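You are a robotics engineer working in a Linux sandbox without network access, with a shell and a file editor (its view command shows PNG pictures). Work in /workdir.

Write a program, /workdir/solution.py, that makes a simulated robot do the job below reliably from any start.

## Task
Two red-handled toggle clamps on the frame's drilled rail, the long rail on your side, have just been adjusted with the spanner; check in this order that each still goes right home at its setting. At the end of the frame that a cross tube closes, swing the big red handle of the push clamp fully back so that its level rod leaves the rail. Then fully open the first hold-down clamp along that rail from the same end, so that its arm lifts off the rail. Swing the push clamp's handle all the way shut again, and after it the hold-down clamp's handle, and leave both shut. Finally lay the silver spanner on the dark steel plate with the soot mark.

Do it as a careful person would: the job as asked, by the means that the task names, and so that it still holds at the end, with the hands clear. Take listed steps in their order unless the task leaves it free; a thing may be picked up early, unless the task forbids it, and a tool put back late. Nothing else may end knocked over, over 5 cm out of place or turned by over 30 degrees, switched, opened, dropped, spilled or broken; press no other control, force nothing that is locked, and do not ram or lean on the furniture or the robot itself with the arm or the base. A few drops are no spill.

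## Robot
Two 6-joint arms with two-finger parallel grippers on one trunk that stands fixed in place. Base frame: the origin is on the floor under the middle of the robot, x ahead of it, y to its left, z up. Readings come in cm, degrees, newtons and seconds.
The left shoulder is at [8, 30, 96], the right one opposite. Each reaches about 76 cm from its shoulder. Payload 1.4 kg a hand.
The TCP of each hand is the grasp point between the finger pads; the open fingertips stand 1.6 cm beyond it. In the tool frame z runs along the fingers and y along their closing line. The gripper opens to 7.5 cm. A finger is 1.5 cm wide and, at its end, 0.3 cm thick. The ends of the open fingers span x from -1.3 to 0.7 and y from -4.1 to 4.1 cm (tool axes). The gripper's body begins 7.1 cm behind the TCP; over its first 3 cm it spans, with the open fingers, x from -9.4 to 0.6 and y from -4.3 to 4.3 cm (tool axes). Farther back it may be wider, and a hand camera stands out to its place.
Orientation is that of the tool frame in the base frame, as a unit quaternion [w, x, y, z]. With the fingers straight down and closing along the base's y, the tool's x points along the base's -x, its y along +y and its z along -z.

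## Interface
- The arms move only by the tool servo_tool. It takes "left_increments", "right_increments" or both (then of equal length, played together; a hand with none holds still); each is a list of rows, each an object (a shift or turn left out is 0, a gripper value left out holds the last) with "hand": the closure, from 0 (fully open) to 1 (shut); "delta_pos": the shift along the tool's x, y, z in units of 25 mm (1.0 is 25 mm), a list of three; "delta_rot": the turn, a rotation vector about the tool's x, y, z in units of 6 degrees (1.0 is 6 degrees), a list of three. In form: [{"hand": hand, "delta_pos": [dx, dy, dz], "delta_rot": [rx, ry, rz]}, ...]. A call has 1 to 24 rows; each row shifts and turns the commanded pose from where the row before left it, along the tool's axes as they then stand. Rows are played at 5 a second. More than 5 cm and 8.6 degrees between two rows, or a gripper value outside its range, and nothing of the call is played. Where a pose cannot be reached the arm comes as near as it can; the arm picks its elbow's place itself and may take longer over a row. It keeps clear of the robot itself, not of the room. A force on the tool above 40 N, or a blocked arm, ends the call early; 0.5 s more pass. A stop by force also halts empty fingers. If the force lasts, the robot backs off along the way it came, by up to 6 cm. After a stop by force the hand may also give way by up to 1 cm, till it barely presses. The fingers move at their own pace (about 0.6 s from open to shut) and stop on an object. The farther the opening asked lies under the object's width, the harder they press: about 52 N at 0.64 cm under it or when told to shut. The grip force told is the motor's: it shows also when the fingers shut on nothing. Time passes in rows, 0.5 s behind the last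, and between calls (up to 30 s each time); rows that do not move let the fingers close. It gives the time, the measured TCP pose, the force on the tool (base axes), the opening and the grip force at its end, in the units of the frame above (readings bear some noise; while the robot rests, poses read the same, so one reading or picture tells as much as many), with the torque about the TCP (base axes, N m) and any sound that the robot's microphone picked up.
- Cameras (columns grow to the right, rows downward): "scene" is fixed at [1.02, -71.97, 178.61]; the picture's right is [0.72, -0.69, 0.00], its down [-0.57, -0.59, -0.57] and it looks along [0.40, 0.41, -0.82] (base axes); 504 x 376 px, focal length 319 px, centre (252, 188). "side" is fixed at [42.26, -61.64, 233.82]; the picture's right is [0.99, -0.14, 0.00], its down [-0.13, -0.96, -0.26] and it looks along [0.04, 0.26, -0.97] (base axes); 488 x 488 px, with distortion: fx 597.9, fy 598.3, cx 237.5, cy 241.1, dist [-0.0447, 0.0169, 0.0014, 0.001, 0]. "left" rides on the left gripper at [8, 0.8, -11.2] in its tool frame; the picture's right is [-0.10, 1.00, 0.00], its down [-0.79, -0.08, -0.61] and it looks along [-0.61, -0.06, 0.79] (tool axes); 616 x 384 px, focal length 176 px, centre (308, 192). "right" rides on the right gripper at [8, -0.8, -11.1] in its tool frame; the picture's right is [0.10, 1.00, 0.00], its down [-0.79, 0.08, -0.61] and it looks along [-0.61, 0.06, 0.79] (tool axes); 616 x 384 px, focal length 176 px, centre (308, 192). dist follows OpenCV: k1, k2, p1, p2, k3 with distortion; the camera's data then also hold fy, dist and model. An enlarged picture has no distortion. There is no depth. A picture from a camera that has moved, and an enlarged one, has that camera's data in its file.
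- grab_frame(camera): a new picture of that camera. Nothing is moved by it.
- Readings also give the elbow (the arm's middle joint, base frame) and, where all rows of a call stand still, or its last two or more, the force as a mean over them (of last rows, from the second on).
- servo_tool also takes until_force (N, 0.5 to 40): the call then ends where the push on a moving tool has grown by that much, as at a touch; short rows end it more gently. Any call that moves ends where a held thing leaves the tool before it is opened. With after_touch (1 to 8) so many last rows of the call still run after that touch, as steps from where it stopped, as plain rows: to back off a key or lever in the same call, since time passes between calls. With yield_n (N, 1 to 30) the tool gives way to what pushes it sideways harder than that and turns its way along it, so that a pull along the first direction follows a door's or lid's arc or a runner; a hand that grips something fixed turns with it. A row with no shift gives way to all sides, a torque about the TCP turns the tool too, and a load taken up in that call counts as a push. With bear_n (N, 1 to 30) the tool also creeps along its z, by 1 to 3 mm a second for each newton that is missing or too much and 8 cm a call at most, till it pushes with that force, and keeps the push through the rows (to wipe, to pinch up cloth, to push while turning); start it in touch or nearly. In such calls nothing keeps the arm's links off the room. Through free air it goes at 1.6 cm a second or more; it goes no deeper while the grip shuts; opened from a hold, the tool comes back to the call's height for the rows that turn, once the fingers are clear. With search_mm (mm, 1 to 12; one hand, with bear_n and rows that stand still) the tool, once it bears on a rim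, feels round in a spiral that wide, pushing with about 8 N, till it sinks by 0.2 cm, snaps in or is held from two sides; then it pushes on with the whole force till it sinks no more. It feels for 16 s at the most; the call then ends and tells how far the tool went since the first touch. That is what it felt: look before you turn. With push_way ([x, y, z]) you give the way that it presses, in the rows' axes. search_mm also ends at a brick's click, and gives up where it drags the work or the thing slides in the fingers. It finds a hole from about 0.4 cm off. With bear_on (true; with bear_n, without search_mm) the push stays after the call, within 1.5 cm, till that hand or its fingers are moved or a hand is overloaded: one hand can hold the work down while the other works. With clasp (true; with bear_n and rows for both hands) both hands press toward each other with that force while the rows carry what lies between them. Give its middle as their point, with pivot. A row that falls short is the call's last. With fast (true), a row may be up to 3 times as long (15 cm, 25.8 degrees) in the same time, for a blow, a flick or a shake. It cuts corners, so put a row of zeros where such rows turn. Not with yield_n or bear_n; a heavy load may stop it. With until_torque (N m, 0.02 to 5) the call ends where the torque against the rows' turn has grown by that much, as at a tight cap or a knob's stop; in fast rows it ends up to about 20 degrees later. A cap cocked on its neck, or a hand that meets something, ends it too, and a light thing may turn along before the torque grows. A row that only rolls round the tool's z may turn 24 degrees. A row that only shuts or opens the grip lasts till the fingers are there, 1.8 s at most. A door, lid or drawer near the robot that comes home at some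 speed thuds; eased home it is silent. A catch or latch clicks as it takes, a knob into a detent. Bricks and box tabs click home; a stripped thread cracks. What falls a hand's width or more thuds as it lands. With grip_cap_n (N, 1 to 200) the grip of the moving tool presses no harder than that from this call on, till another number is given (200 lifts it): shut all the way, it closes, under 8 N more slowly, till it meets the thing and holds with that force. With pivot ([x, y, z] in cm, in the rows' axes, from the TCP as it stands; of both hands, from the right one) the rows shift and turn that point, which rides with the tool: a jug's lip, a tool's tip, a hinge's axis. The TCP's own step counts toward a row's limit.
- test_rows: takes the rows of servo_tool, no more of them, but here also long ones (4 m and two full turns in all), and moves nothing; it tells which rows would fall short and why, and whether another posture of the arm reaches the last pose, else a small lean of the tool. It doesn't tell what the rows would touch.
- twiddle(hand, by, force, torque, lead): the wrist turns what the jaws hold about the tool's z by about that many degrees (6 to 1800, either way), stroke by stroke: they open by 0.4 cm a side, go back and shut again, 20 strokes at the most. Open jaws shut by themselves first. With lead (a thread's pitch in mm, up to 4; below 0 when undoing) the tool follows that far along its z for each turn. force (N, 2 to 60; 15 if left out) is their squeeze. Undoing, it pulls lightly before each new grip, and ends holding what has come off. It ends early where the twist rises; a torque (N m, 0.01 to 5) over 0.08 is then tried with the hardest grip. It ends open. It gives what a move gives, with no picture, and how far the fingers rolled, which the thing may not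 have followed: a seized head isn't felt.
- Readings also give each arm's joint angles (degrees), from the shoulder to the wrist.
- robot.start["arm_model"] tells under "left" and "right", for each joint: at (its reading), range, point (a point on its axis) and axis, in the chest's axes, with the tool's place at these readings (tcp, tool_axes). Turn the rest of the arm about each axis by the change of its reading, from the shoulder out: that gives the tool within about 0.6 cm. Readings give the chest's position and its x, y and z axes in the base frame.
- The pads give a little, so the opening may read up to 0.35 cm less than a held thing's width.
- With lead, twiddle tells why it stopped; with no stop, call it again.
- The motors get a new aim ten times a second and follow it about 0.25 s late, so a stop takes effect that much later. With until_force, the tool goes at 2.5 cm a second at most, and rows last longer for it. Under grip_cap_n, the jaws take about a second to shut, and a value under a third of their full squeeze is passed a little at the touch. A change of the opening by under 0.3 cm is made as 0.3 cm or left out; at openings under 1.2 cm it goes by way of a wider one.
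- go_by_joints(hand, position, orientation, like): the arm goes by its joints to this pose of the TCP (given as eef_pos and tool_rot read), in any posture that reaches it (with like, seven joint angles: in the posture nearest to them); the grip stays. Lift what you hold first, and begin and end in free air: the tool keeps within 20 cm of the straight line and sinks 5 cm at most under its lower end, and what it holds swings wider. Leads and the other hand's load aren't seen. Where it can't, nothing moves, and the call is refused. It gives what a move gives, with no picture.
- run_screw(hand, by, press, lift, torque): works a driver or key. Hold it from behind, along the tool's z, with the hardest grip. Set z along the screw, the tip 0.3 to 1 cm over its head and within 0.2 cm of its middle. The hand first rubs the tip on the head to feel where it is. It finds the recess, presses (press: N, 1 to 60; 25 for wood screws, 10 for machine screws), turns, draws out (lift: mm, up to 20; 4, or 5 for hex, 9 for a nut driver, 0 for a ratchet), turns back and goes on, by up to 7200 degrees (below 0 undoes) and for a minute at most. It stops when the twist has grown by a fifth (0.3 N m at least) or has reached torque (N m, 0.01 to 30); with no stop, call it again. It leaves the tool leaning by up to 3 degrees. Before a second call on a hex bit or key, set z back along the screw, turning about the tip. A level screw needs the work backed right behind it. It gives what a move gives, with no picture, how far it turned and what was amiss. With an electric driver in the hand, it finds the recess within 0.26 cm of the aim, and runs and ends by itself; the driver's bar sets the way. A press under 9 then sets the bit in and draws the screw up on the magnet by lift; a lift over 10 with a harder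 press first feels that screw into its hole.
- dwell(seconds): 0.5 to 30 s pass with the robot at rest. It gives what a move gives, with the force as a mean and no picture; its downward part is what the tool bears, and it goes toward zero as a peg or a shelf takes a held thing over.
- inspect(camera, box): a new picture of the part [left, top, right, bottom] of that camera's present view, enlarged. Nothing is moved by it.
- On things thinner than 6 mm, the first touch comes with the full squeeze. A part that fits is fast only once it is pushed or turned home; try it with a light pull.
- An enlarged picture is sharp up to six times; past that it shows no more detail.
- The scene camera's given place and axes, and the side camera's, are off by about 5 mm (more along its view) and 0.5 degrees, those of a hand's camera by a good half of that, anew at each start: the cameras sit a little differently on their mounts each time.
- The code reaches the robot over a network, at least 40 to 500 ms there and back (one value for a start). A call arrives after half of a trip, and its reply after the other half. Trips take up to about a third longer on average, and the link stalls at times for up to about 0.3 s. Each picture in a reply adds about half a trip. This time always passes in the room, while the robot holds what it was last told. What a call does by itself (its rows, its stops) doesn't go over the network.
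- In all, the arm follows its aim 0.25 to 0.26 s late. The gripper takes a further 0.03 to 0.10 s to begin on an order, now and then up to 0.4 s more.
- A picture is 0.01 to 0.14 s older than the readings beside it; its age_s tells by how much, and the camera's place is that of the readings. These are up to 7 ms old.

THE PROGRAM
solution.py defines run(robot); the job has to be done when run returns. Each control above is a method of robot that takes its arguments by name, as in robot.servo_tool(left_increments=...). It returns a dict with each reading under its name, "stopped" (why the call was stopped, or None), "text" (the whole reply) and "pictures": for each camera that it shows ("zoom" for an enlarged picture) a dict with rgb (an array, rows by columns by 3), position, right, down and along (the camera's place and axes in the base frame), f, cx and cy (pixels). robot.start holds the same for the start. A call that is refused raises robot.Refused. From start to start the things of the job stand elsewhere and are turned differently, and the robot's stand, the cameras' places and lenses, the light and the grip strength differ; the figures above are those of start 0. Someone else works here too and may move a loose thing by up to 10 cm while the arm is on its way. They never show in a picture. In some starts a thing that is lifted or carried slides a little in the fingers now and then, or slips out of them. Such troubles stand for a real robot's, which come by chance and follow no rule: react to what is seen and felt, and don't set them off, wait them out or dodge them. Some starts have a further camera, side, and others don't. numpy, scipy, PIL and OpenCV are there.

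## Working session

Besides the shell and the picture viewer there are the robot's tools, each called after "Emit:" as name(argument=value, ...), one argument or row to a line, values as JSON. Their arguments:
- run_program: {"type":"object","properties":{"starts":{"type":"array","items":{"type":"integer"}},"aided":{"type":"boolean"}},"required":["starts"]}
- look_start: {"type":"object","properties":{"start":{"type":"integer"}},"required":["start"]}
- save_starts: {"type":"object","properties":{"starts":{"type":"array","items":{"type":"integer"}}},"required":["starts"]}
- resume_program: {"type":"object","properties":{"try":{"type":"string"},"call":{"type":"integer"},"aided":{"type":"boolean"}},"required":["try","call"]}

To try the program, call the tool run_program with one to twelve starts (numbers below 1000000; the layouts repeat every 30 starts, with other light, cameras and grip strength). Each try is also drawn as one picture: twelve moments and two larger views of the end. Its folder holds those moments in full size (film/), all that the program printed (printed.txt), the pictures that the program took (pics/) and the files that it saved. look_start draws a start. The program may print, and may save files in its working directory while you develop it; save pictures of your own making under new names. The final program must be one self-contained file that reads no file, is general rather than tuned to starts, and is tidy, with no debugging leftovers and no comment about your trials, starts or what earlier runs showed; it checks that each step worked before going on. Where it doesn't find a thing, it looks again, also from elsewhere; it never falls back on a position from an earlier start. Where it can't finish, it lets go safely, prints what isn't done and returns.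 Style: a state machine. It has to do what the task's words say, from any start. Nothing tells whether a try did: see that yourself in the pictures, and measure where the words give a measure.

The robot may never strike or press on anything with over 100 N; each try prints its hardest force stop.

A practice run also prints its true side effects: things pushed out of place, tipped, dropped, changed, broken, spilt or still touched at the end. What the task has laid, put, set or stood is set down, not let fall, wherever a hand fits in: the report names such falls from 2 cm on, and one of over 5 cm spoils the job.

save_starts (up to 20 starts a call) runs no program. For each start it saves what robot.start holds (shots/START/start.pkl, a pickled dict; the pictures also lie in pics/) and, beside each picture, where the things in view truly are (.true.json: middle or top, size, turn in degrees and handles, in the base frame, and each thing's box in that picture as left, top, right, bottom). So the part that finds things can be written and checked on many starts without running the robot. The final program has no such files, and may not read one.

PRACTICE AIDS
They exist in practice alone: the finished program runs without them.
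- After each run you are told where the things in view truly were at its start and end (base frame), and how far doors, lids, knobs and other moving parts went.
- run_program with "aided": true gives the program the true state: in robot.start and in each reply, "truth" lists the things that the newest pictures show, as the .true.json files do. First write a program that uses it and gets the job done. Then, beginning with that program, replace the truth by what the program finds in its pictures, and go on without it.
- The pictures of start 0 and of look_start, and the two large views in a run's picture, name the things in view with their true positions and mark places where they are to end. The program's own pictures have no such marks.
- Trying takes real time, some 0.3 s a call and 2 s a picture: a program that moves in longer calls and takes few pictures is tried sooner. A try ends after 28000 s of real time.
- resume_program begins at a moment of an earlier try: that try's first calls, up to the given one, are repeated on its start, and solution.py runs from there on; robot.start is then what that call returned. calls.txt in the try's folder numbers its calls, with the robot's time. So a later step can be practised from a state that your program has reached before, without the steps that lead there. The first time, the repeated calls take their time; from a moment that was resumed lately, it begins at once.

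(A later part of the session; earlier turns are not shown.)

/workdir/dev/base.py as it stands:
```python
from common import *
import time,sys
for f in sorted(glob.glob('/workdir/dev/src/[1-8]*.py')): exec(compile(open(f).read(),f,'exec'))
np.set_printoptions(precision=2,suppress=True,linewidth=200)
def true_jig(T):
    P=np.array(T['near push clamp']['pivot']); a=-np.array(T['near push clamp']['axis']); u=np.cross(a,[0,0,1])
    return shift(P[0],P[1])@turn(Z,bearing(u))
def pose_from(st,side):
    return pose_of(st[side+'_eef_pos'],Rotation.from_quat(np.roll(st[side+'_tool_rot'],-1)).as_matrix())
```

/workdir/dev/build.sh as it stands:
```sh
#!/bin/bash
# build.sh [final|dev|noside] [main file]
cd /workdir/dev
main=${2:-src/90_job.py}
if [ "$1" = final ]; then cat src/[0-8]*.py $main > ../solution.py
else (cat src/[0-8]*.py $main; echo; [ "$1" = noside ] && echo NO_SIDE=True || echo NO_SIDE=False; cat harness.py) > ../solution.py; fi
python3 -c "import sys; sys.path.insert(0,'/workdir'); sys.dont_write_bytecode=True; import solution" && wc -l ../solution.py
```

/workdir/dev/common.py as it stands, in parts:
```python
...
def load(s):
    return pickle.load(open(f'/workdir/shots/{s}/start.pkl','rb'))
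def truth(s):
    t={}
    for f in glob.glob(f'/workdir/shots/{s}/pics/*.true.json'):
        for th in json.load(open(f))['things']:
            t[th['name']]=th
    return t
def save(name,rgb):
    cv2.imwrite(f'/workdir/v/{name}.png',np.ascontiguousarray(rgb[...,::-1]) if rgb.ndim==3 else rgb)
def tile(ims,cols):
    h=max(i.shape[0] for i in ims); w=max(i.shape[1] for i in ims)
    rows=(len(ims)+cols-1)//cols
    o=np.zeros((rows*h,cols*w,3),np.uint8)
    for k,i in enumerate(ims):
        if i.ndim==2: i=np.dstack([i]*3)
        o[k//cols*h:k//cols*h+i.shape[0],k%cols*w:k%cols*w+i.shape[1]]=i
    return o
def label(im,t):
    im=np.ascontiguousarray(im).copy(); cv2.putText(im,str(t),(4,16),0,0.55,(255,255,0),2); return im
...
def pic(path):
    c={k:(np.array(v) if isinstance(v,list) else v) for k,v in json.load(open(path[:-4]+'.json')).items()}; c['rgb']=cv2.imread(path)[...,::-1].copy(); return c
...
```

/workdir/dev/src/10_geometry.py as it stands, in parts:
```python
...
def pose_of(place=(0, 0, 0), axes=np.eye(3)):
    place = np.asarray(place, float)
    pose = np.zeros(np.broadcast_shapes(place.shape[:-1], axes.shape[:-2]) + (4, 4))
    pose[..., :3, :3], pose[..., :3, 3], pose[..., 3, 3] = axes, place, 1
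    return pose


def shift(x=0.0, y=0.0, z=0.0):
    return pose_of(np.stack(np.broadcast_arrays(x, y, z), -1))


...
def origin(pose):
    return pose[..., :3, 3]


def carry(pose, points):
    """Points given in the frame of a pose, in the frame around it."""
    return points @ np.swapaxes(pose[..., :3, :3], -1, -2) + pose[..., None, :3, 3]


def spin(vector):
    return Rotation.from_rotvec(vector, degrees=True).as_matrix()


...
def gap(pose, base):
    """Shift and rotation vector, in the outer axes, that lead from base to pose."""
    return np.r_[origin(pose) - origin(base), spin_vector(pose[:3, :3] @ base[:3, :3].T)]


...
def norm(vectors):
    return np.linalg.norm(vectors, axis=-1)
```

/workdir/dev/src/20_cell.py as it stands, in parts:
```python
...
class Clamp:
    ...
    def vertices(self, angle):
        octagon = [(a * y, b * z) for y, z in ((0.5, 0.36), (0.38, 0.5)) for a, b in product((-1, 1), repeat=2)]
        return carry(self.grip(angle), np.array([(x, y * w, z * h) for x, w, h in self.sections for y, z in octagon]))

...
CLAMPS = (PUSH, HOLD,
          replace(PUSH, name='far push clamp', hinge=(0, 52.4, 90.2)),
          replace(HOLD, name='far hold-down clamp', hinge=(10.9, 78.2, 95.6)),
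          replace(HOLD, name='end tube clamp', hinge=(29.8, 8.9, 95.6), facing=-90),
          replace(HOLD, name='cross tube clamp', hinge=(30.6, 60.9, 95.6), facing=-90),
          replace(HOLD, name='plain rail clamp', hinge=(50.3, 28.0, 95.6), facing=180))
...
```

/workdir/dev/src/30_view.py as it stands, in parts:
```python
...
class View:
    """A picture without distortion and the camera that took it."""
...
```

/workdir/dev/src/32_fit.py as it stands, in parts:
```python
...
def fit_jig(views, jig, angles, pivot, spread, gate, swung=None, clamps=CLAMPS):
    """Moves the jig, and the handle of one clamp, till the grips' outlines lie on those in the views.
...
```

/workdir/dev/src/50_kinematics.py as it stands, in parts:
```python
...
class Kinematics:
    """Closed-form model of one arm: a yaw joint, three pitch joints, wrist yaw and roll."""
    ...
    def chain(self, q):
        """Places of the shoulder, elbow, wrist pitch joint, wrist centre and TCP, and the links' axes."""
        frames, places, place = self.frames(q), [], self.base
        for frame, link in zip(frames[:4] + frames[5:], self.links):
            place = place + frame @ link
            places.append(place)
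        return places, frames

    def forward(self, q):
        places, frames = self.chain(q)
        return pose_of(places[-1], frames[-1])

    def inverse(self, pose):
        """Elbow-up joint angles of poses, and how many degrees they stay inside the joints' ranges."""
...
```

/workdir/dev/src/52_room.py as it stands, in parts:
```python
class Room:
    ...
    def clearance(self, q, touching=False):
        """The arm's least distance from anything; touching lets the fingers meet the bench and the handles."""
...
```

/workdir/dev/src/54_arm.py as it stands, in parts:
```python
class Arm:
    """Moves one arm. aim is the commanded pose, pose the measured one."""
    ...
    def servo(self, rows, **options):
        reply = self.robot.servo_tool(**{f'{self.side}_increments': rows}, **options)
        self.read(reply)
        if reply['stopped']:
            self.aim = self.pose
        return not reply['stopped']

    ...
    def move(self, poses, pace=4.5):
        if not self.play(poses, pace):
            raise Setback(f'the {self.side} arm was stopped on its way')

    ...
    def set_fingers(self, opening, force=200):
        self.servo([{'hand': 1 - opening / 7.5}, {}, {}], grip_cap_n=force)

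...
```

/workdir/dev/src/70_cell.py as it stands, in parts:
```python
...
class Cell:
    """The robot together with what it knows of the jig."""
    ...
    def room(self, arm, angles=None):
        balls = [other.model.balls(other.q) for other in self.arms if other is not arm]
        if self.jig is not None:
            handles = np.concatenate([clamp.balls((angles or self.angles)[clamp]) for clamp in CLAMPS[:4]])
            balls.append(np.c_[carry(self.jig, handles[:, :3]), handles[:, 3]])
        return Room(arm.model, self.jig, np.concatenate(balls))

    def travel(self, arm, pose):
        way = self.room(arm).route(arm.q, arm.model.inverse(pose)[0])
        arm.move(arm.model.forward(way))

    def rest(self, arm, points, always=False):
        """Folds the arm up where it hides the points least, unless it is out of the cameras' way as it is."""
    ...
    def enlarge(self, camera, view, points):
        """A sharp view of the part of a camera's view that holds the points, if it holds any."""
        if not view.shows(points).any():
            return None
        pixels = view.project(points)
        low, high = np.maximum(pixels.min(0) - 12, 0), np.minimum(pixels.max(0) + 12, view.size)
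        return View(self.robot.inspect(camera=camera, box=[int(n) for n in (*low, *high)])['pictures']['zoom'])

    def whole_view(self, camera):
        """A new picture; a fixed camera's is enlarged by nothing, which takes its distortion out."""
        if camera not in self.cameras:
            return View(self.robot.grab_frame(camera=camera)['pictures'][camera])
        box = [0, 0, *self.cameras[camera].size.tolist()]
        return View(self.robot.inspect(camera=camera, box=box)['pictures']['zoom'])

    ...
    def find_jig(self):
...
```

```bash
cd /workdir && cut -c1-190 runs/013_start2/printed.txt | sed 's/ \+/ /g' | head -90
```

```text
[ 57.72 -27.38 0. ] -0.4394533683321368
{('scene', 'push clamp'): np.float64(0.97), ('scene', 'hold-down clamp'): np.float64(0.81), ('side', 'push clamp'): np.float64(0.98), ('side', 'hold-down clamp'): np.float64(0.94)}
[12] t24 right push clamp 0.0 115 h 0 roll 0 (30, 30)
 [16] hand err [-0.08 -0.34 -1.39] rot(tool) [ 0.84 3.89 -1.16] m [0.8 0. 0. 0. 0.9 0.3 0.5] ang -1.3+-0.4
 [23] hand err [ 0.31 0.1 -1.46] rot(tool) [ 1.8 3.76 -1.31] m [0.8 0. 0. 0. 0.6 0. 0.4] ang -1.1+-0.5
 [28] hand err [-0.2 -0.11 -1.57] rot(tool) [ 0.97 4.65 -0.46] m [0.7 0. 0. 0. 0.7 0. 0.4] ang -0.7+-0.4
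 [36] hand err [ 0.07 -0.27 -1.41] rot(tool) [ 1.53 4.33 -0.55] m [0.8 0. 0. 0. 0.7 0. 0.4] ang -0.9+-0.5
 [42] hold True 1.15 32.6 true -0.0
 swing 2/1.1 5/1.1 11/1.1 18/1.1 24/1.1 31/1.1 38/1.1 45/1.1 52/1.1 60/1.1 67/1.1 76/1.1 84/1.1 93/1.1 103/1.1 115/1.1 115/1.1 115/1.1 115/1.1 115/1.1
 [66] angle 112.3+-0.8 m 0.80 true 115.0
 [67] angle 112.9+-0.7 m 0.97 true 115.0
[67] t76 right hold-down clamp 0.0 18 h 0 roll -90 None
 [72] hand err [ 0.12 0.33 -1.02] rot(tool) [-3.05 1.59 -3.92] m [0. 0.9 0. 0. 0.4 0.7 0. ] ang 1.1+-0.7
 [77] hand err [-1.11 -0.91 -0.97] rot(tool) [ -6.35 -16.35 -10.09] m [0. 0.9 0. 0. 0. 0.8 0. ] ang 0.1+-0.9
 [79] None ['right hand out of reach, approached as far as the arm can: row 1 (row 1: the arm is stretc']
 [81] hand err [-1.08 0.33 -1.34] rot(tool) [ -7.07 -16.16 -9.91] m [0. 0. 0. 0. 0. 0. 0.] ang 0.0+-1.0
 [83] hand err [-0.51 1.27 -0.95] rot(tool) [-17.07 -24.13 -10.97] m [0. 0. 0. 0. 0. 0. 0.7] ang 0.0+-1.0
 [84] stopped in row 1 (right hand): the force on the tool passed its limit at 40 N (the readings are from after the stop); the commanded pose is now the measured one []
 [84] hold True 1.44 22.7 true -0.0
 lever_over -0/1.4 -0/1.4 -0/1.5 0/1.7
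 [94] angle 0.1+-0.8 m 0.81 true -0.0
 [95] angle -0.6+-2.3 m 0.94 true -0.0
[95] t109 left hold-down clamp 0.0 18 h 0 roll 90 None
 [100] hand err [-1.29 0.8 -0.28] rot(tool) [ 0.08 -0.26 -3.03] m [0. 1. 0. 0. 0.3 0. 0. ] ang 0.1+-0.9
 [104] hand err [-2.31 1.61 -0.14] rot(tool) [ 3.4 -11.24 1.62] m [0. 0.9 0. 0. 0.7 0. 0. ] ang 0.4+-0.8
 [109] hand err [-3.32 1.11 -0.63] rot(tool) [ 0.92 -7.8 -0.08] m [0. 0.8 0. 0. 0.4 0. 0. ] ang 0.6+-0.9
 [111] hand err [-3.33 1.11 -0.63] rot(tool) [ 1.01 -7.92 0. ] m [0. 0.8 0. 0. 0.4 0. 0. ] ang 0.7+-0.9
 [112] hold True 1.44 51.5 true -0.0
 lever_over -0/1.3 -0/1.3 1/1.3 7/1.2
 [122] angle 6.3+-1.0 m 0.85 true 6.5
 [123] angle 6.3+-1.7 m 0.93 true 6.5
[123] t145 right hold-down clamp 6.3 62 h 0 roll 0 (20, 20)
 [127] hand err [ 0.13 -0.38 -1.39] rot(tool) [ 2.2 2.37 -3.71] m [0. 0.8 0.7 0. 0.7 0.8 0. ] ang 5.5+-0.6
 [133] hand err [ 0.41 -0.24 -1.42] rot(tool) [ 1.78 2.97 -3.54] m [0. 0.7 0.6 0. 0.9 0.7 0. ] ang 6.6+-0.6
 [145] hand err [ 0.45 -0.34 -1.42] rot(tool) [ 1.88 2.83 -3.6 ] m [0. 0.7 0.6 0. 0.9 0.7 0. ] ang 6.4+-0.6
 [146] hold True 1.75 31.0 true 6.5
 [150] stopped in row 3 (right hand): the arm was blocked (hand on something outside); the commanded pose is now the measured one []
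 [151] stopped in row 7 (right hand): the arm was blocked (hand on something outside); the commanded pose is now the measured one []
 swing 6/1.8 6/1.8 7/1.8 7/1.8 21/1.8 30/1.8 35/1.8 41/1.8 46/1.8 52/1.8 58/1.8 62/1.8 62/1.8 62/1.8
 [164] angle 64.9+-1.2 m 0.67 true 61.8
 [165] angle 61.5+-0.6 m 0.83 true 61.8
[165] t188 right push clamp 112.6 0 h 0 roll 0 (30, 30)
 [169] hand err [-0.5 -0.14 -0.85] rot(tool) [ 2.29 3.53 -1.31] m [0.9 0.7 0.9 0. 0.1 0.7 0.5] ang 113.4+-0.6
 [174] hand err [-0.55 -0.1 -0.91] rot(tool) [ 2.2 5.25 -0.09] m [0.9 0.8 0.5 0. 0. 0.5 0. ] ang 113.0+-0.7
 [178] hand err [-0.61 -0.07 -0.97] rot(tool) [2.11 5.47 0.11] m [0.9 0.8 0.5 0. 0. 0.5 0. ] ang 112.9+-0.7
 [179] hold True 1.15 30.9 true 115.0
 [185] stopped in row 2 (right hand): the arm was blocked (hand on something outside); the commanded pose is now the measured one []
 swing 114/1.1 113/1.1 112/1.1 108/1.1 100/1.1 93/1.1 86/1.1 79/1.1 72/1.1 65/1.1 58/1.1 51/1.1 44/1.1 37/1.1 29/1.1 20/1.1 11/1.1 -0/1.1 -0/1.1 -0/1.1 -0/1.1
 [204] angle -0.1+-0.4 m 0.97 true -0.0
 [205] angle 0.0+-0.7 m 0.84 true -0.0
[205] t231 right hold-down clamp 62.0 0 h 0 roll 0 (20, 20)
 [209] hand err [ 0.33 -0.49 -1.17] rot(tool) [ 2.01 3.11 -3.76] m [0.4 0.8 0.8 0. 0.7 0.6 0. ] ang 62.3+-0.9
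 [218] hand err [-0.75 -0.28 -1.56] rot(tool) [ 3.88 2.24 -2.9 ] m [0. 0.9 0.4 0. 0.3 0.7 0. ] ang 62.2+-1.0
 [221] hand err [-0.87 -0.41 -1.64] rot(tool) [ 3.14 1.02 -3.88] m [0. 0.9 0.4 0. 0. 0.8 0. ] ang 62.1+-1.0
 [222] hold True 1.71 30.5 true 61.9
 swing 60/1.7 59/1.7 56/1.7 51/1.7 42/1.7 12/1.7 8/1.7 6/1.7 6/1.7 6/1.7 6/1.7 6/1.7
 [238] angle 6.4+-1.0 m 0.86 true 6.6
 [239] angle 6.4+-1.7 m 0.92 true 6.6
[239] t263 right hold-down clamp 6.4 -10 h 0 roll 90 None
 [244] hand err [-0.17 0.73 -2.57] rot(tool) [ 3.69 -1.9 1.07] m [0. 0.7 0. 0. 0.3 0. 0. ] ang 6.3+-0.9
 [247] stopped in row 4 (right hand): the force on the tool passed its limit at 45 N (the readings are from after the stop); the commanded pose is now the measured one []
Traceback (most recent call last):
 File "solution.py", line 823, in run
 try: _run(SPY)
 ~~~~^^^^^
 File "solution.py", line 773, in run
 if abs(cell.work(clamp,goal,max(0,k-1))-goal)<3: break
 ~~~~~~~~~^^^^^^^^^^^^^^^^^^^^^^^
 File "solution.py", line 752, in work
 if self.take_hold(arm, stroke, 200 if stiff else 32 + 6 * effort):
 ~~~~~~~~~~~~~~^^^^^^^^^^^^^^^^^^^^^^^^^^^^^^^^^^^^^^^^^^^^^^^^
 File "solution.py", line 800, in new
 r=old(*a,**k); fn(r,*a,**k); return r
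 File "solution.py", line 742, in take_hold
 arm.settle(jig @ tool)
 ~~~~~~~~~~^^^^^^^^^^^^
 File "solution.py", line 504, in settle
 self.move([aim], pace=1.2)
 ~~~~~~~~~^^^^^^^^^^^^^^^^^
 File "solution.py", line 493, in move
 raise Setback(f'the {self.side} arm was stopped on its way')
<run_path>.Setback: the right arm was stopped on its way
END calls 247 time 276.3 cpu 6
 
```

```bash
cd /workdir/dev && python3 -c "
from common import *
d='/workdir/runs/013_start2/pics/'
fs=[glob.glob(d+f'{n:03d}_*.png')[0] for n in (71,72,76,99,100,103,243,244,217)]
save('p',tile([label(cv2.imread(f)[...,::-1],f[-13:]) for f in fs],3))"; grep -E "hand err|lever|roll" ../runs/013_start7/printed.txt | sed 's/ \+/ /g' | cut -c1-120 | sed -n '5,10p;22,30p'
```

```text
 [32] hand err [-2.28 -0.52 0.38] rot(tool) [ 4.5 -2.8 -2.38] m [0.8 0. 0. 0. 0.8 0. 0.6] ang -0.4+-0.4
[62] t83 left hold-down clamp 0.0 18 h 0 roll 90 None
 [67] hand err [-0.14 0.26 -0.55] rot(tool) [0.48 0.86 2.36] m [0. 0.8 0. 0. 0.7 0. 0. ] ang 0.1+-0.8
 [72] hand err [-0.27 0.05 -0.62] rot(tool) [0.68 0.62 2.54] m [0. 0.8 0. 0. 0.5 0. 0. ] ang -0.0+-0.8
 [78] hand err [-0.19 0.02 -0.69] rot(tool) [0.9 0.54 2.22] m [0. 0.9 0. 0. 0.4 0. 0. ] ang -0.1+-0.9
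 lever_over 0/0.8 7/0.8 12/0.8 16/0.8
[191] t255 left hold-down clamp 6.5 -10 h 0 roll 90 None
 [196] hand err [ 0.09 0.12 -0.59] rot(tool) [0.28 0.99 2.64] m [0.1 1. 0. 0. 0.9 0. 0.1] ang 6.7+-0.8
 [200] hand err [-0.22 0. -0.65] rot(tool) [0.65 0.78 2.48] m [0. 1. 0. 0. 0.9 0. 0. ] ang 6.3+-0.7
 [203] hand err [-0.25 0.05 -0.69] rot(tool) [0.78 0.7 2.34] m [0. 1. 0. 0. 0.9 0. 0. ] ang 6.2+-0.7
 lever_over 6/0.8 -0/0.8 -0/0.9 -0/1.2Traceback (most recent call last):
  File "<string>", line 4, in <module>
    fs=[glob.glob(d+f'{n:03d}_*.png')[0] for n in (71,72,76,99,100,103,243,244,217)]
        ~~~~~~~~~~~~~~~~~~~~~~~~~~~~~^^^
IndexError: list index out of range
```

View /workdir/v/p.png

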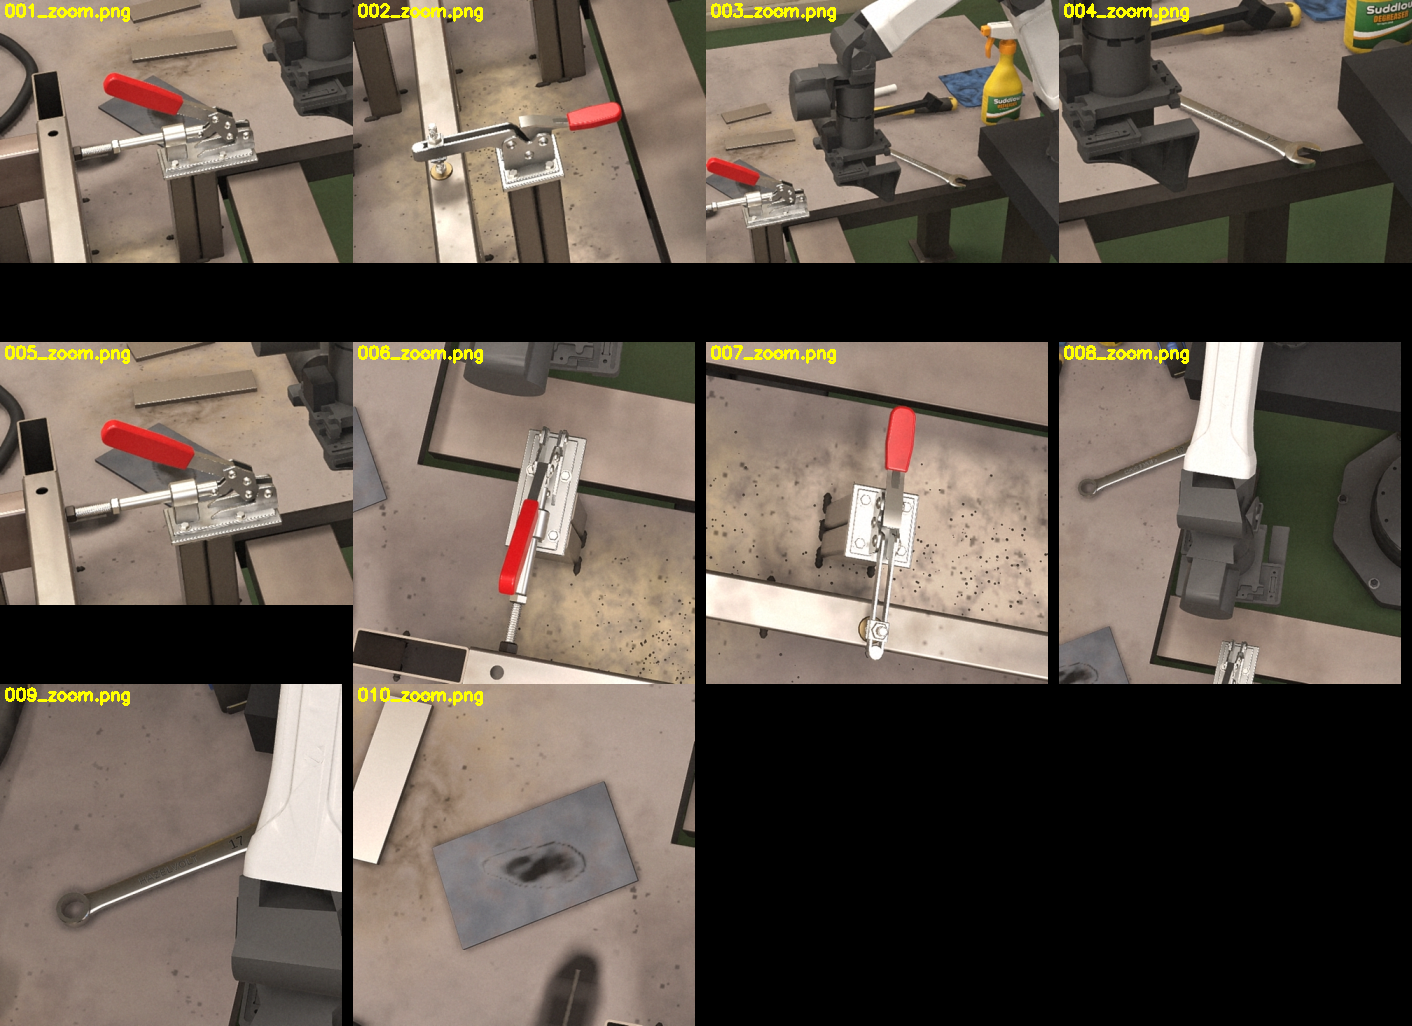

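```bash
cd /workdir/dev && ls ../runs/013_start2/pics/*.png | xargs -n1 basename | tr '\n' ' '; ls ../runs/013_start2; sed -n '70,73p' ../runs/013_start2/calls.txt | cut -c1-200
```

```text
000_left.png 000_right.png 000_scene.png 000_side.png 011_zoom.png 012_zoom.png 013_zoom.png 014_zoom.png 015_zoom.png 016_zoom.png 020_right.png 021_zoom.png 028_right.png 029_zoom.png 033_right.png 034_zoom.png 042_right.png 043_zoom.png 079_zoom.png 080_zoom.png 085_right.png 086_zoom.png 091_right.png 092_zoom.png 095_right.png 096_zoom.png 097_right.png 098_zoom.png 112_zoom.png 113_zoom.png 118_left.png 119_zoom.png 122_left.png 123_zoom.png 128_left.png 129_zoom.png 130_left.png 131_zoom.png 144_zoom.png 145_zoom.png 149_right.png 150_zoom.png 155_right.png 156_zoom.png 168_right.png 169_zoom.png 191_zoom.png 192_zoom.png 195_right.png 196_zoom.png 201_right.png 202_zoom.png 205_right.png 206_zoom.png 234_zoom.png 235_zoom.png 239_right.png 240_zoom.png 248_right.png 249_zoom.png 251_right.png 252_zoom.png 271_zoom.png 272_zoom.png 276_right.png 277_zoom.png calls.txt
film
film.png
log.pkl
pics
printed.txt
solution.py
70 85.7 s servo_tool
71 85.8 s grab_frame
72 85.9 s inspect
73 86.8 s servo_tool
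```

```bash
cd /workdir/dev && cat >> common.py <<'E'
def runlog(run):
    d=sorted(glob.glob(f'/workdir/runs/{run}'))[-1]; L=pickle.load(open(d+'/log.pkl','rb'))
    fs=sorted([f for f in glob.glob(d+'/pics/*.png') if '/000_' not in f],key=lambda f:int(f.split('/')[-1].split('_')[0]))
    for e,f in zip([e for e in L if e['k'] in ('grab_frame','inspect')],fs): e['pic']=f
    return {e['n']:e for e in L}
E
cat > pp.py <<'E'
from common import *
import sys
L=runlog(sys.argv[1]); cols=int(sys.argv[2]); sc=float(sys.argv[3])
save('p',tile([label(cv2.resize(cv2.imread(L[int(n)]['pic'])[...,::-1],None,fx=sc,fy=sc,interpolation=cv2.INTER_AREA),n) for n in sys.argv[4:]],cols))
E
python3 pp.py 013_start2 3 0.9 71 72 76 99 100 103 243 244 217
```

```text
(no output)
```

View /workdir/v/p.png

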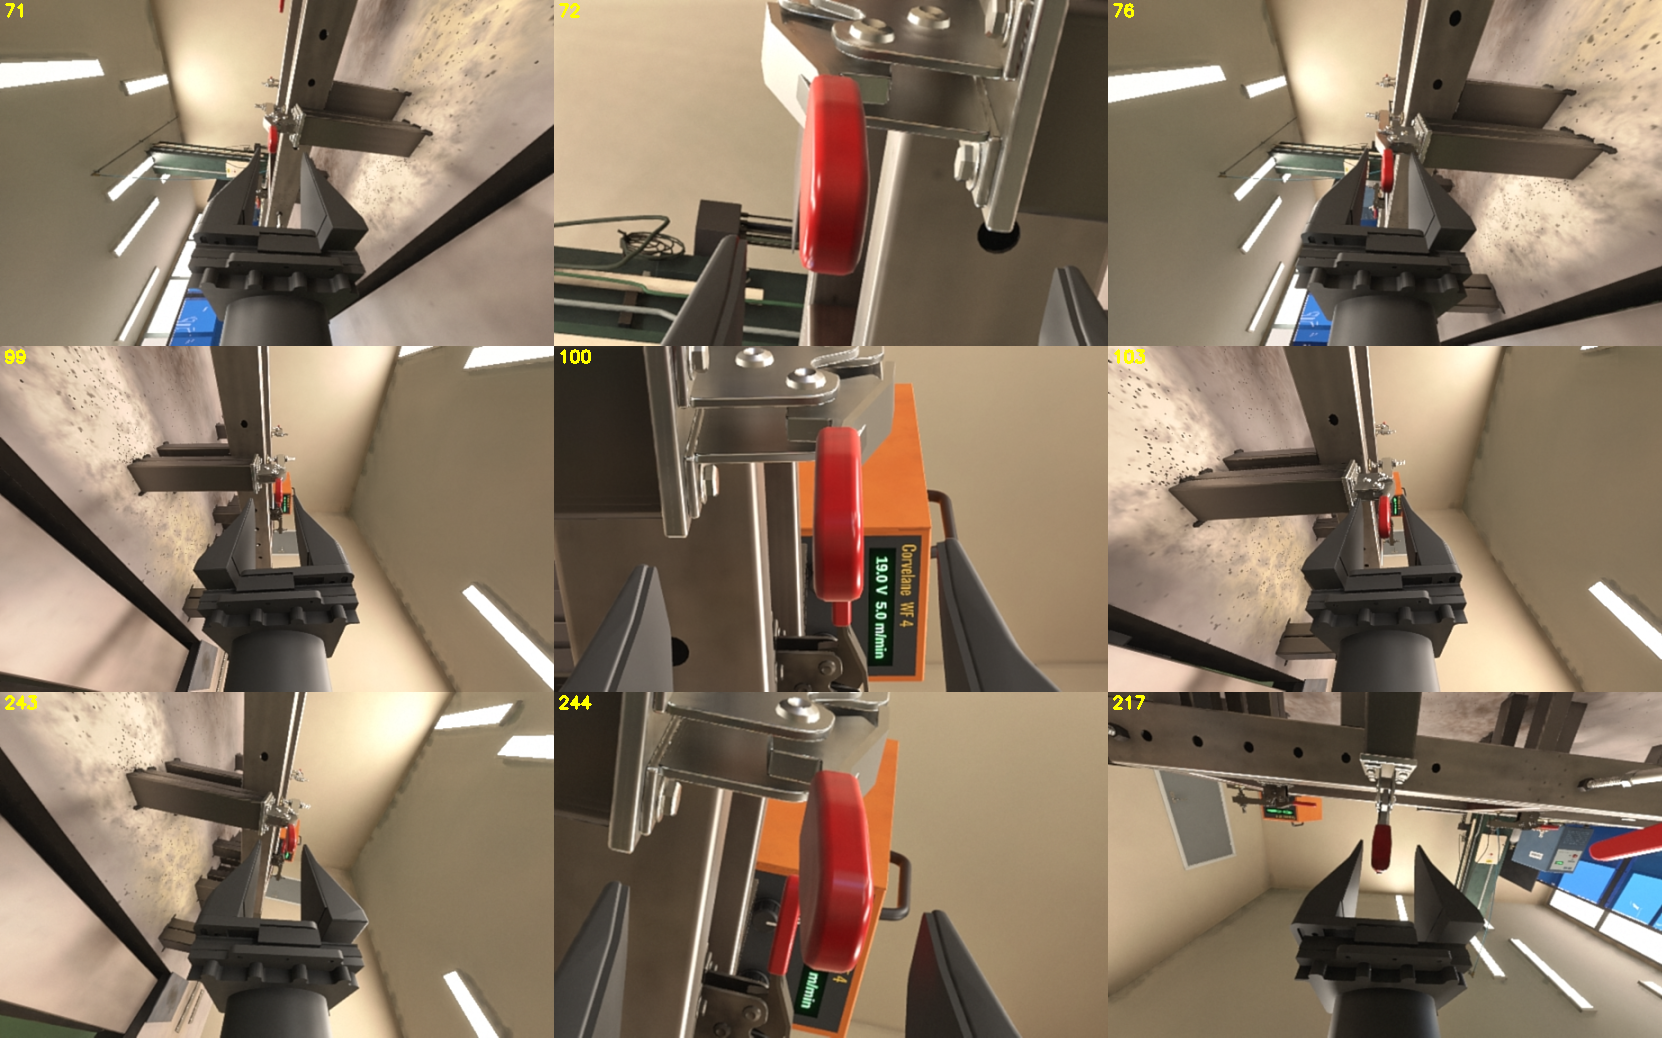

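```bash
cd /workdir/dev && cat > m2.py <<'E'
def run(robot):
    cell=Cell(robot)
    for arm in cell.arms:
        arm.move([shift(z=max(0,99-arm.pose[2,3]))@arm.pose])
    for arm in cell.arms:
        cell.rest(arm,np.array([[60,-20,90.]]),True)
    cell.find_jig()
    for name,c in cell.cameras.items():
        for cl in CLAMPS: cell.enlarge(name,c,carry(cell.jig,cl.vertices(0)))
    rng=np.random.default_rng(1)
    G=np.array([carry(cell.jig,c.vertices(0)).mean(0) for c in CLAMPS])
    for arm in cell.arms:
        v=View(robot.start['pictures'][arm.side]); a0=Arm(robot,arm.side)
        cam=np.linalg.inv(a0.pose)@pose_of(v.eye,v.axes.T)
        arm.set_fingers(1.5)
        q=rng.uniform([-60,-50,30,-70,-75,-110],[60,80,160,80,75,110],(40000,6)); P=arm.model.forward(q)
        C=P@cam; s=carry(np.linalg.inv(C),G); x=s[...,0]/s[...,2]; y=s[...,1]/s[...,2]
        vis=(s[...,2]>5)&(abs(x)<1.4)&(abs(y)<.85)&~((abs(x)<.75)&(y>-.3+.6*abs(x)))&(norm(s)<70)
        ok=(vis.sum(1)>=4)&(C[:,2,3]>103)&(C[:,2,3]<125)&(np.where(vis,norm(s),99).min(1)<28)&(q[:,1:4].sum(1)>75)
        q=q[ok]; q=q[cell.room(arm).clearance(q)>5][:20]; print(len(q))
        for k in q:
            cell.travel(arm,arm.model.forward(k)); arm.servo([{},{}])
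            view=cell.whole_view(arm.side)
        cell.rest(arm,G,True)
E
./build.sh dev m2.py
```

```text
839 ../solution.py
```

Emit:
run_program(
  starts=[2,7],
  aided=true,
)

```text
start 2: the program ran to its end; ended at 274 s after 144 calls; force stops 0; side effects: none; picture: runs/014_start2/film.png
truly, at the start (base frame, cm): near push clamp middle [65.7, -27.6, 95.4], turned to -0.0 degrees (shut 0.0, open 115.0); drilled rail near clamp middle [66.3, 0.4, 96.2], turned to -0.0 degrees (shut 0.0, open 62.0); spanner middle [38.3, -52.0, 76.5], turned -168.0 degrees; wide test plate middle [56.8, -47.6, 76.2], turned 97.0 degrees; far push clamp middle [65.7, 24.8, 95.4], turned to -0.0 degrees (shut 0.0, open 115.0); near push clamp plunger middle [68.4, -27.6, 91.2], slid to 0.04 (shut 0.0, open 3.0); far push clamp plunger middle [68.4, 24.8, 91.2], slid to 0.04 (shut 0.0, open 3.0); tape measure middle [13.0, -48.0, 79.3], turned 30.0 degrees; drilled rail far clamp middle [66.3, 50.6, 96.2], turned to -0.0 degrees (shut 0.0, open 62.0); rubber mallet middle [32.0, -66.0, 78.9], turned 0.0 degrees; degreaser spray trigger middle [13.1, -58.5, 94.0], turned to -0.0 degrees (shut 0.0, open 20.0); anti-spatter spray trigger middle [4.9, -48.0, 94.0], turned to -0.0 degrees (shut 0.0, open 20.0); drilled steel rail middle [76.6, 45.5, 91.0], turned 0.0 degrees; drilled rail far clamp bar middle [75.4, 50.6, 96.7], turned to 0.0 degrees (shut 0.0, open 90.0); degreaser spray middle [10.0, -58.5, 87.2], turned -180.0 degrees; long flat bar middle [59.0, -66.0, 76.3], turned -3.0 degrees
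truly, at the end (base frame, cm): near push clamp middle [65.7, -27.6, 95.4], turned to -0.0 degrees (shut 0.0, open 115.0); drilled rail near clamp middle [66.3, 0.4, 96.2], turned to -0.0 degrees (shut 0.0, open 62.0); spanner middle [38.3, -52.0, 76.5], turned -168.0 degrees; wide test plate middle [56.8, -47.6, 76.2], turned 97.0 degrees; anti-spatter spray trigger middle [4.9, -48.0, 94.0], turned to -0.0 degrees (shut 0.0, open 20.0)
truly, parts that move: near push clamp turns from 0 (shut) to 115 (open) degrees: -0 at the start, -0 to -0 on the way, -0 at the end; drilled rail near clamp turns from 0 (shut) to 62 (open) degrees: -0 at the start, -0 to -0 on the way, -0 at the end; far push clamp turns from 0 (shut) to 115 (open) degrees: -0 at the start, -0 to -0 on the way, -0 at the end; near push clamp plunger slides from 0 (shut) to 30 (open) mm: 0.4 at the start, 0.4 to 0.4 on the way, 0.4 at the end; far push clamp plunger slides from 0 (shut) to 30 (open) mm: 0.4 at the start, 0.4 to 0.4 on the way, 0.4 at the end; drilled rail far clamp turns from 0 (shut) to 62 (open) degrees: -0 at the start, -0 to -0 on the way, -0 at the end; degreaser spray trigger turns from 0 (shut) to 20 (open) degrees: -0 at the start, -0 to -0 on the way, -0 at the end; anti-spatter spray trigger turns from 0 (shut) to 20 (open) degrees: -0 at the start, -0 to -0 on the way, -0 at the end

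start 7: the program ran to its end; ended at 319 s after 152 calls; force stops 0; side effects: none; picture: runs/014_start7/film.png
truly, at the start (base frame, cm): near push clamp middle [55.7, -27.6, 95.4], turned to -0.0 degrees (shut 0.0, open 115.0); drilled rail near clamp middle [56.3, 0.4, 96.2], turned to -0.0 degrees (shut 0.0, open 62.0); spanner middle [31.6, -47.7, 76.3], turned -110.0 degrees; wide test plate middle [59.3, -44.3, 76.2], turned 97.0 degrees; far push clamp middle [55.7, 24.8, 95.4], turned to -0.0 degrees (shut 0.0, open 115.0); near push clamp plunger middle [58.4, -27.6, 91.2], slid to 0.04 (shut 0.0, open 3.0); far push clamp plunger middle [58.4, 24.8, 91.2], slid to 0.04 (shut 0.0, open 3.0); drilled rail far clamp middle [56.3, 50.6, 96.2], turned to -0.0 degrees (shut 0.0, open 62.0); drilled steel rail middle [66.6, 45.5, 91.0], turned 0.0 degrees; drilled rail far clamp bar middle [65.4, 50.6, 96.7], turned to 0.0 degrees (shut 0.0, open 90.0); rubber mallet middle [22.0, -66.0, 78.9], turned 0.0 degrees; long flat bar middle [49.0, -66.0, 76.3], turned -3.0 degrees; plain cross tube middle [78.6, 24.8, 91.0], turned 0.0 degrees; end tube clamp bar middle [78.0, -25.0, 96.2], turned to 0.0 degrees (shut 0.0, open 90.0); drilled rail near clamp bar middle [65.1, 0.4, 96.2], turned to 0.0 degrees (shut 0.0, open 90.0); end tube clamp middle [78.0, -16.2, 96.2], turned to -0.0 degrees (shut 0.0, open 62.0)
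truly, at the end (base frame, cm): near push clamp middle [55.7, -27.6, 95.4], turned to -0.0 degrees (shut 0.0, open 115.0); drilled rail near clamp middle [56.3, 0.4, 96.2], turned to -0.0 degrees (shut 0.0, open 62.0); spanner middle [31.6, -47.7, 76.3], turned -110.0 degrees; wide test plate middle [59.3, -44.3, 76.2], turned 97.0 degrees; far push clamp middle [55.7, 24.8, 95.4], turned to -0.0 degrees (shut 0.0, open 115.0); drilled rail far clamp middle [56.3, 50.6, 96.2], turned to -0.0 degrees (shut 0.0, open 62.0); near push clamp plunger middle [58.4, -27.6, 91.2], slid to 0.04 (shut 0.0, open 3.0); far push clamp plunger middle [58.4, 24.8, 91.2], slid to 0.04 (shut 0.0, open 3.0); degreaser spray trigger middle [3.1, -58.5, 94.0], turned to -0.0 degrees (shut 0.0, open 20.0); drilled rail far clamp bar middle [65.4, 50.6, 96.7], turned to 0.0 degrees (shut 0.0, open 90.0); anti-spatter spray trigger middle [-5.1, -48.0, 94.0], turned to -0.0 degrees (shut 0.0, open 20.0); drilled steel rail middle [66.6, 45.5, 91.0], turned 0.0 degrees; rubber mallet middle [22.0, -66.0, 78.9], turned 0.0 degrees
truly, parts that move: near push clamp turns from 0 (shut) to 115 (open) degrees: -0 at the start, -0 to -0 on the way, -0 at the end; drilled rail near clamp turns from 0 (shut) to 62 (open) degrees: -0 at the start, -0 to -0 on the way, -0 at the end; far push clamp turns from 0 (shut) to 115 (open) degrees: -0 at the start, -0 to -0 on the way, -0 at the end; near push clamp plunger slides from 0 (shut) to 30 (open) mm: 0.4 at the start, 0.4 to 0.4 on the way, 0.4 at the end; far push clamp plunger slides from 0 (shut) to 30 (open) mm: 0.4 at the start, 0.4 to 0.4 on the way, 0.4 at the end; drilled rail far clamp turns from 0 (shut) to 62 (open) degrees: -0 at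 the start, -0 to -0 on the way, -0 at the end; drilled rail far clamp bar turns from 0 (shut) to 90 (open) degrees: 0 at the start, 0 to 0 on the way, 0 at the end; end tube clamp bar turns from 0 (shut) to 90 (open) degrees: 0 at the start, 0 to 0 on the way, 0 at the end
```

```bash
cd /workdir/dev && cat > cal.py <<'E'
from base import *
D=[]
for s in (2,7):
    L=runlog(f'014_start{s}'); J=true_jig(truth(s))
    for side in ('right','left'):
        K=Kinematics(load(s),side); E=[e for e in L.values() if e['k']=='grab_frame' and e['kw']['camera']==side]
        V=[View(pic(e['pic'])) for e in E]; P=[pose_from(e['read'],side) for e in E]
        err=np.zeros(6)
        for gate in (10,6,5):
            out=[]
            for v,p in zip(V,P):
                true=p@pose_of(err[:3],spin(err[3:]))
                f=fit_jig([v],p@np.linalg.inv(true)@J,{},origin(p),(1.5,1.5,1.5,4,4,4,1),gate)
                t=np.linalg.inv(p)@J@np.linalg.inv(f.jig)@p
                out.append(np.r_[gap(t,np.eye(4)),sum(m>.5 for m in f.matches.values())])
            out=np.array(out); good=out[:,6]>=4; err=np.median(out[good,:6],0)
        print(s,side,good.sum(),'median tool-frame err',err,'std',out[good,:6].std(0))
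        D.append((s,side,np.array([K.inverse(p)[0] for p in P])[good],out[good,:6],[e['pic'] for e,g in zip(E,good) if g]))
pickle.dump(D,open('cal.pkl','wb'))
E
python3 cal.py; cat > cal2.py <<'E'
from base import *
D=pickle.load(open('cal.pkl','rb'))
for s,side,Q,E,_ in D:
    K=Kinematics(load(s),side); dq=[];G=[];Js=[]
    for q,e in zip(Q,E):
        pl,fr=K.chain(q); ax=np.array([f[:,a] for f,a in zip(fr,(2,1,1,1,0,2))]); O=np.array([K.base,*pl[:4],pl[3]]); R=fr[-1]
        Jm=np.r_[R.T@np.cross(ax,pl[4]-O).T*np.pi/180,R.T@ax.T]; Js.append(Jm)
        com=pl[4]+R@[-4,0,-11]; G.append(np.cross(ax,com-O)@[0,0,-1])
    Js=np.array(Js);G=np.array(G); W=np.array([3,3,3,2,2,2.])
    for name,A in (('const',np.tile(np.eye(6),(len(Q),1,1))),('joint',Js),('joint+const',np.concatenate([Js[:,:,:5],np.tile(np.eye(6),(len(Q),1,1))],2)),('joint+sag',np.concatenate([Js,(Js*G[:,None]/np.array([1,40,30,10,5,1]))[:,:,1:5]],2))):
        x=np.linalg.lstsq((A*W[:,None]).reshape(-1,A.shape[2]),(E*W).ravel(),rcond=None)[0]
        print(s,side,name,x.round(1),'res',(E-A@x).std(0))
E
python3 cal2.py
```

```text
2 right 12 median tool-frame err [ 0.45 -0.98  1.2   1.27  2.84  0.57] std [0.69 0.88 0.2  1.67 1.1  2.19]
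2 left 17 median tool-frame err [ 0.16  0.24 -0.54 -0.39 -0.31 -5.58] std [0.16 0.17 0.17 0.43 0.39 0.56]
7 right 17 median tool-frame err [-0.41 -0.26 -0.64  2.56 -1.09 -1.71] std [0.25 0.48 0.49 0.81 1.81 0.77]
7 left 19 median tool-frame err [ 0.8  -0.01  0.61  0.06  1.03 -0.23] std [0.25 0.41 0.2  0.95 0.56 1.12]
2 right const [ 0.4 -0.7  1.2  0.6  2.6  0.1] res [0.69 0.88 0.2  1.67 1.1  2.19]
2 right joint [ 0.1  4.2 -5.6  5.3  1.3 -1. ] res [0.31 0.38 0.26 0.27 0.34 0.28]
2 right joint+const [ 0.1  1.8 -1.8  4.2  0.9 -0.7 -0.6  0.8  0.4 -0.2 -1.1] res [0.2  0.2  0.19 0.29 0.3  0.27]
2 right joint+sag [ 0.1  6.3 -6.3  6.1  1.2 -1.1 -1.7  0.6 -0.8  0.2] res [0.29 0.39 0.27 0.26 0.32 0.28]
2 left const [ 0.2  0.2 -0.6 -0.3 -0.3 -5.7] res [0.16 0.17 0.17 0.43 0.39 0.56]
2 left joint [ 0.3 -1.1  1.5  0.  -0.2 -5.6] res [0.25 0.31 0.17 0.29 0.28 0.39]
2 left joint+const [ 0.1  0.1 -0.2  0.7 -0.2  0.1  0.  -0.6  0.  -0.5 -5.7] res [0.14 0.17 0.13 0.28 0.26 0.35]
2 left joint+sag [ 0.3 -2.8  3.5 -0.8 -0.2 -5.6  1.4 -1.7  0.8 -0.3] res [0.24 0.32 0.17 0.25 0.23 0.39]
7 right const [-0.3 -0.4 -0.6  2.4 -0.2 -1.6] res [0.25 0.48 0.49 0.81 1.81 0.77]
7 right joint [ 1.3 -1.1  1.1 -1.7  3.6 -0.9] res [0.31 0.3  0.25 0.26 0.38 0.26]
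7 right joint+const [ 1.5 -0.1  0.2 -1.7  3.7  0.1 -0.2 -0.6  0.1 -0.3 -0.8] res [0.23 0.17 0.27 0.21 0.38 0.3 ]
7 right joint+sag [ 1.4 -2.5  1.6 -2.1  3.6 -1.   1.2 -0.4  0.5  0.8] res [0.27 0.26 0.25 0.33 0.3  0.27]
7 left const [ 0.7  0.1  0.6 -0.2  1.  -0.2] res [0.25 0.41 0.2  0.95 0.56 1.12]
7 left joint [-0.2  1.2 -0.5  1.2 -0.5  0.2] res [0.17 0.28 0.18 0.23 0.22 0.41]
7 left joint+const [-0.1  0.8 -0.7  1.8 -0.4  0.3  0.1  0.4 -0.  -0.1  0.2] res [0.13 0.22 0.16 0.23 0.22 0.41]
7 left joint+sag [-0.2  1.3 -4.3  2.2 -0.5  0.2 -0.   3.3 -1.1 -0.2] res [0.15 0.27 0.14 0.21 0.24 0.42]
```

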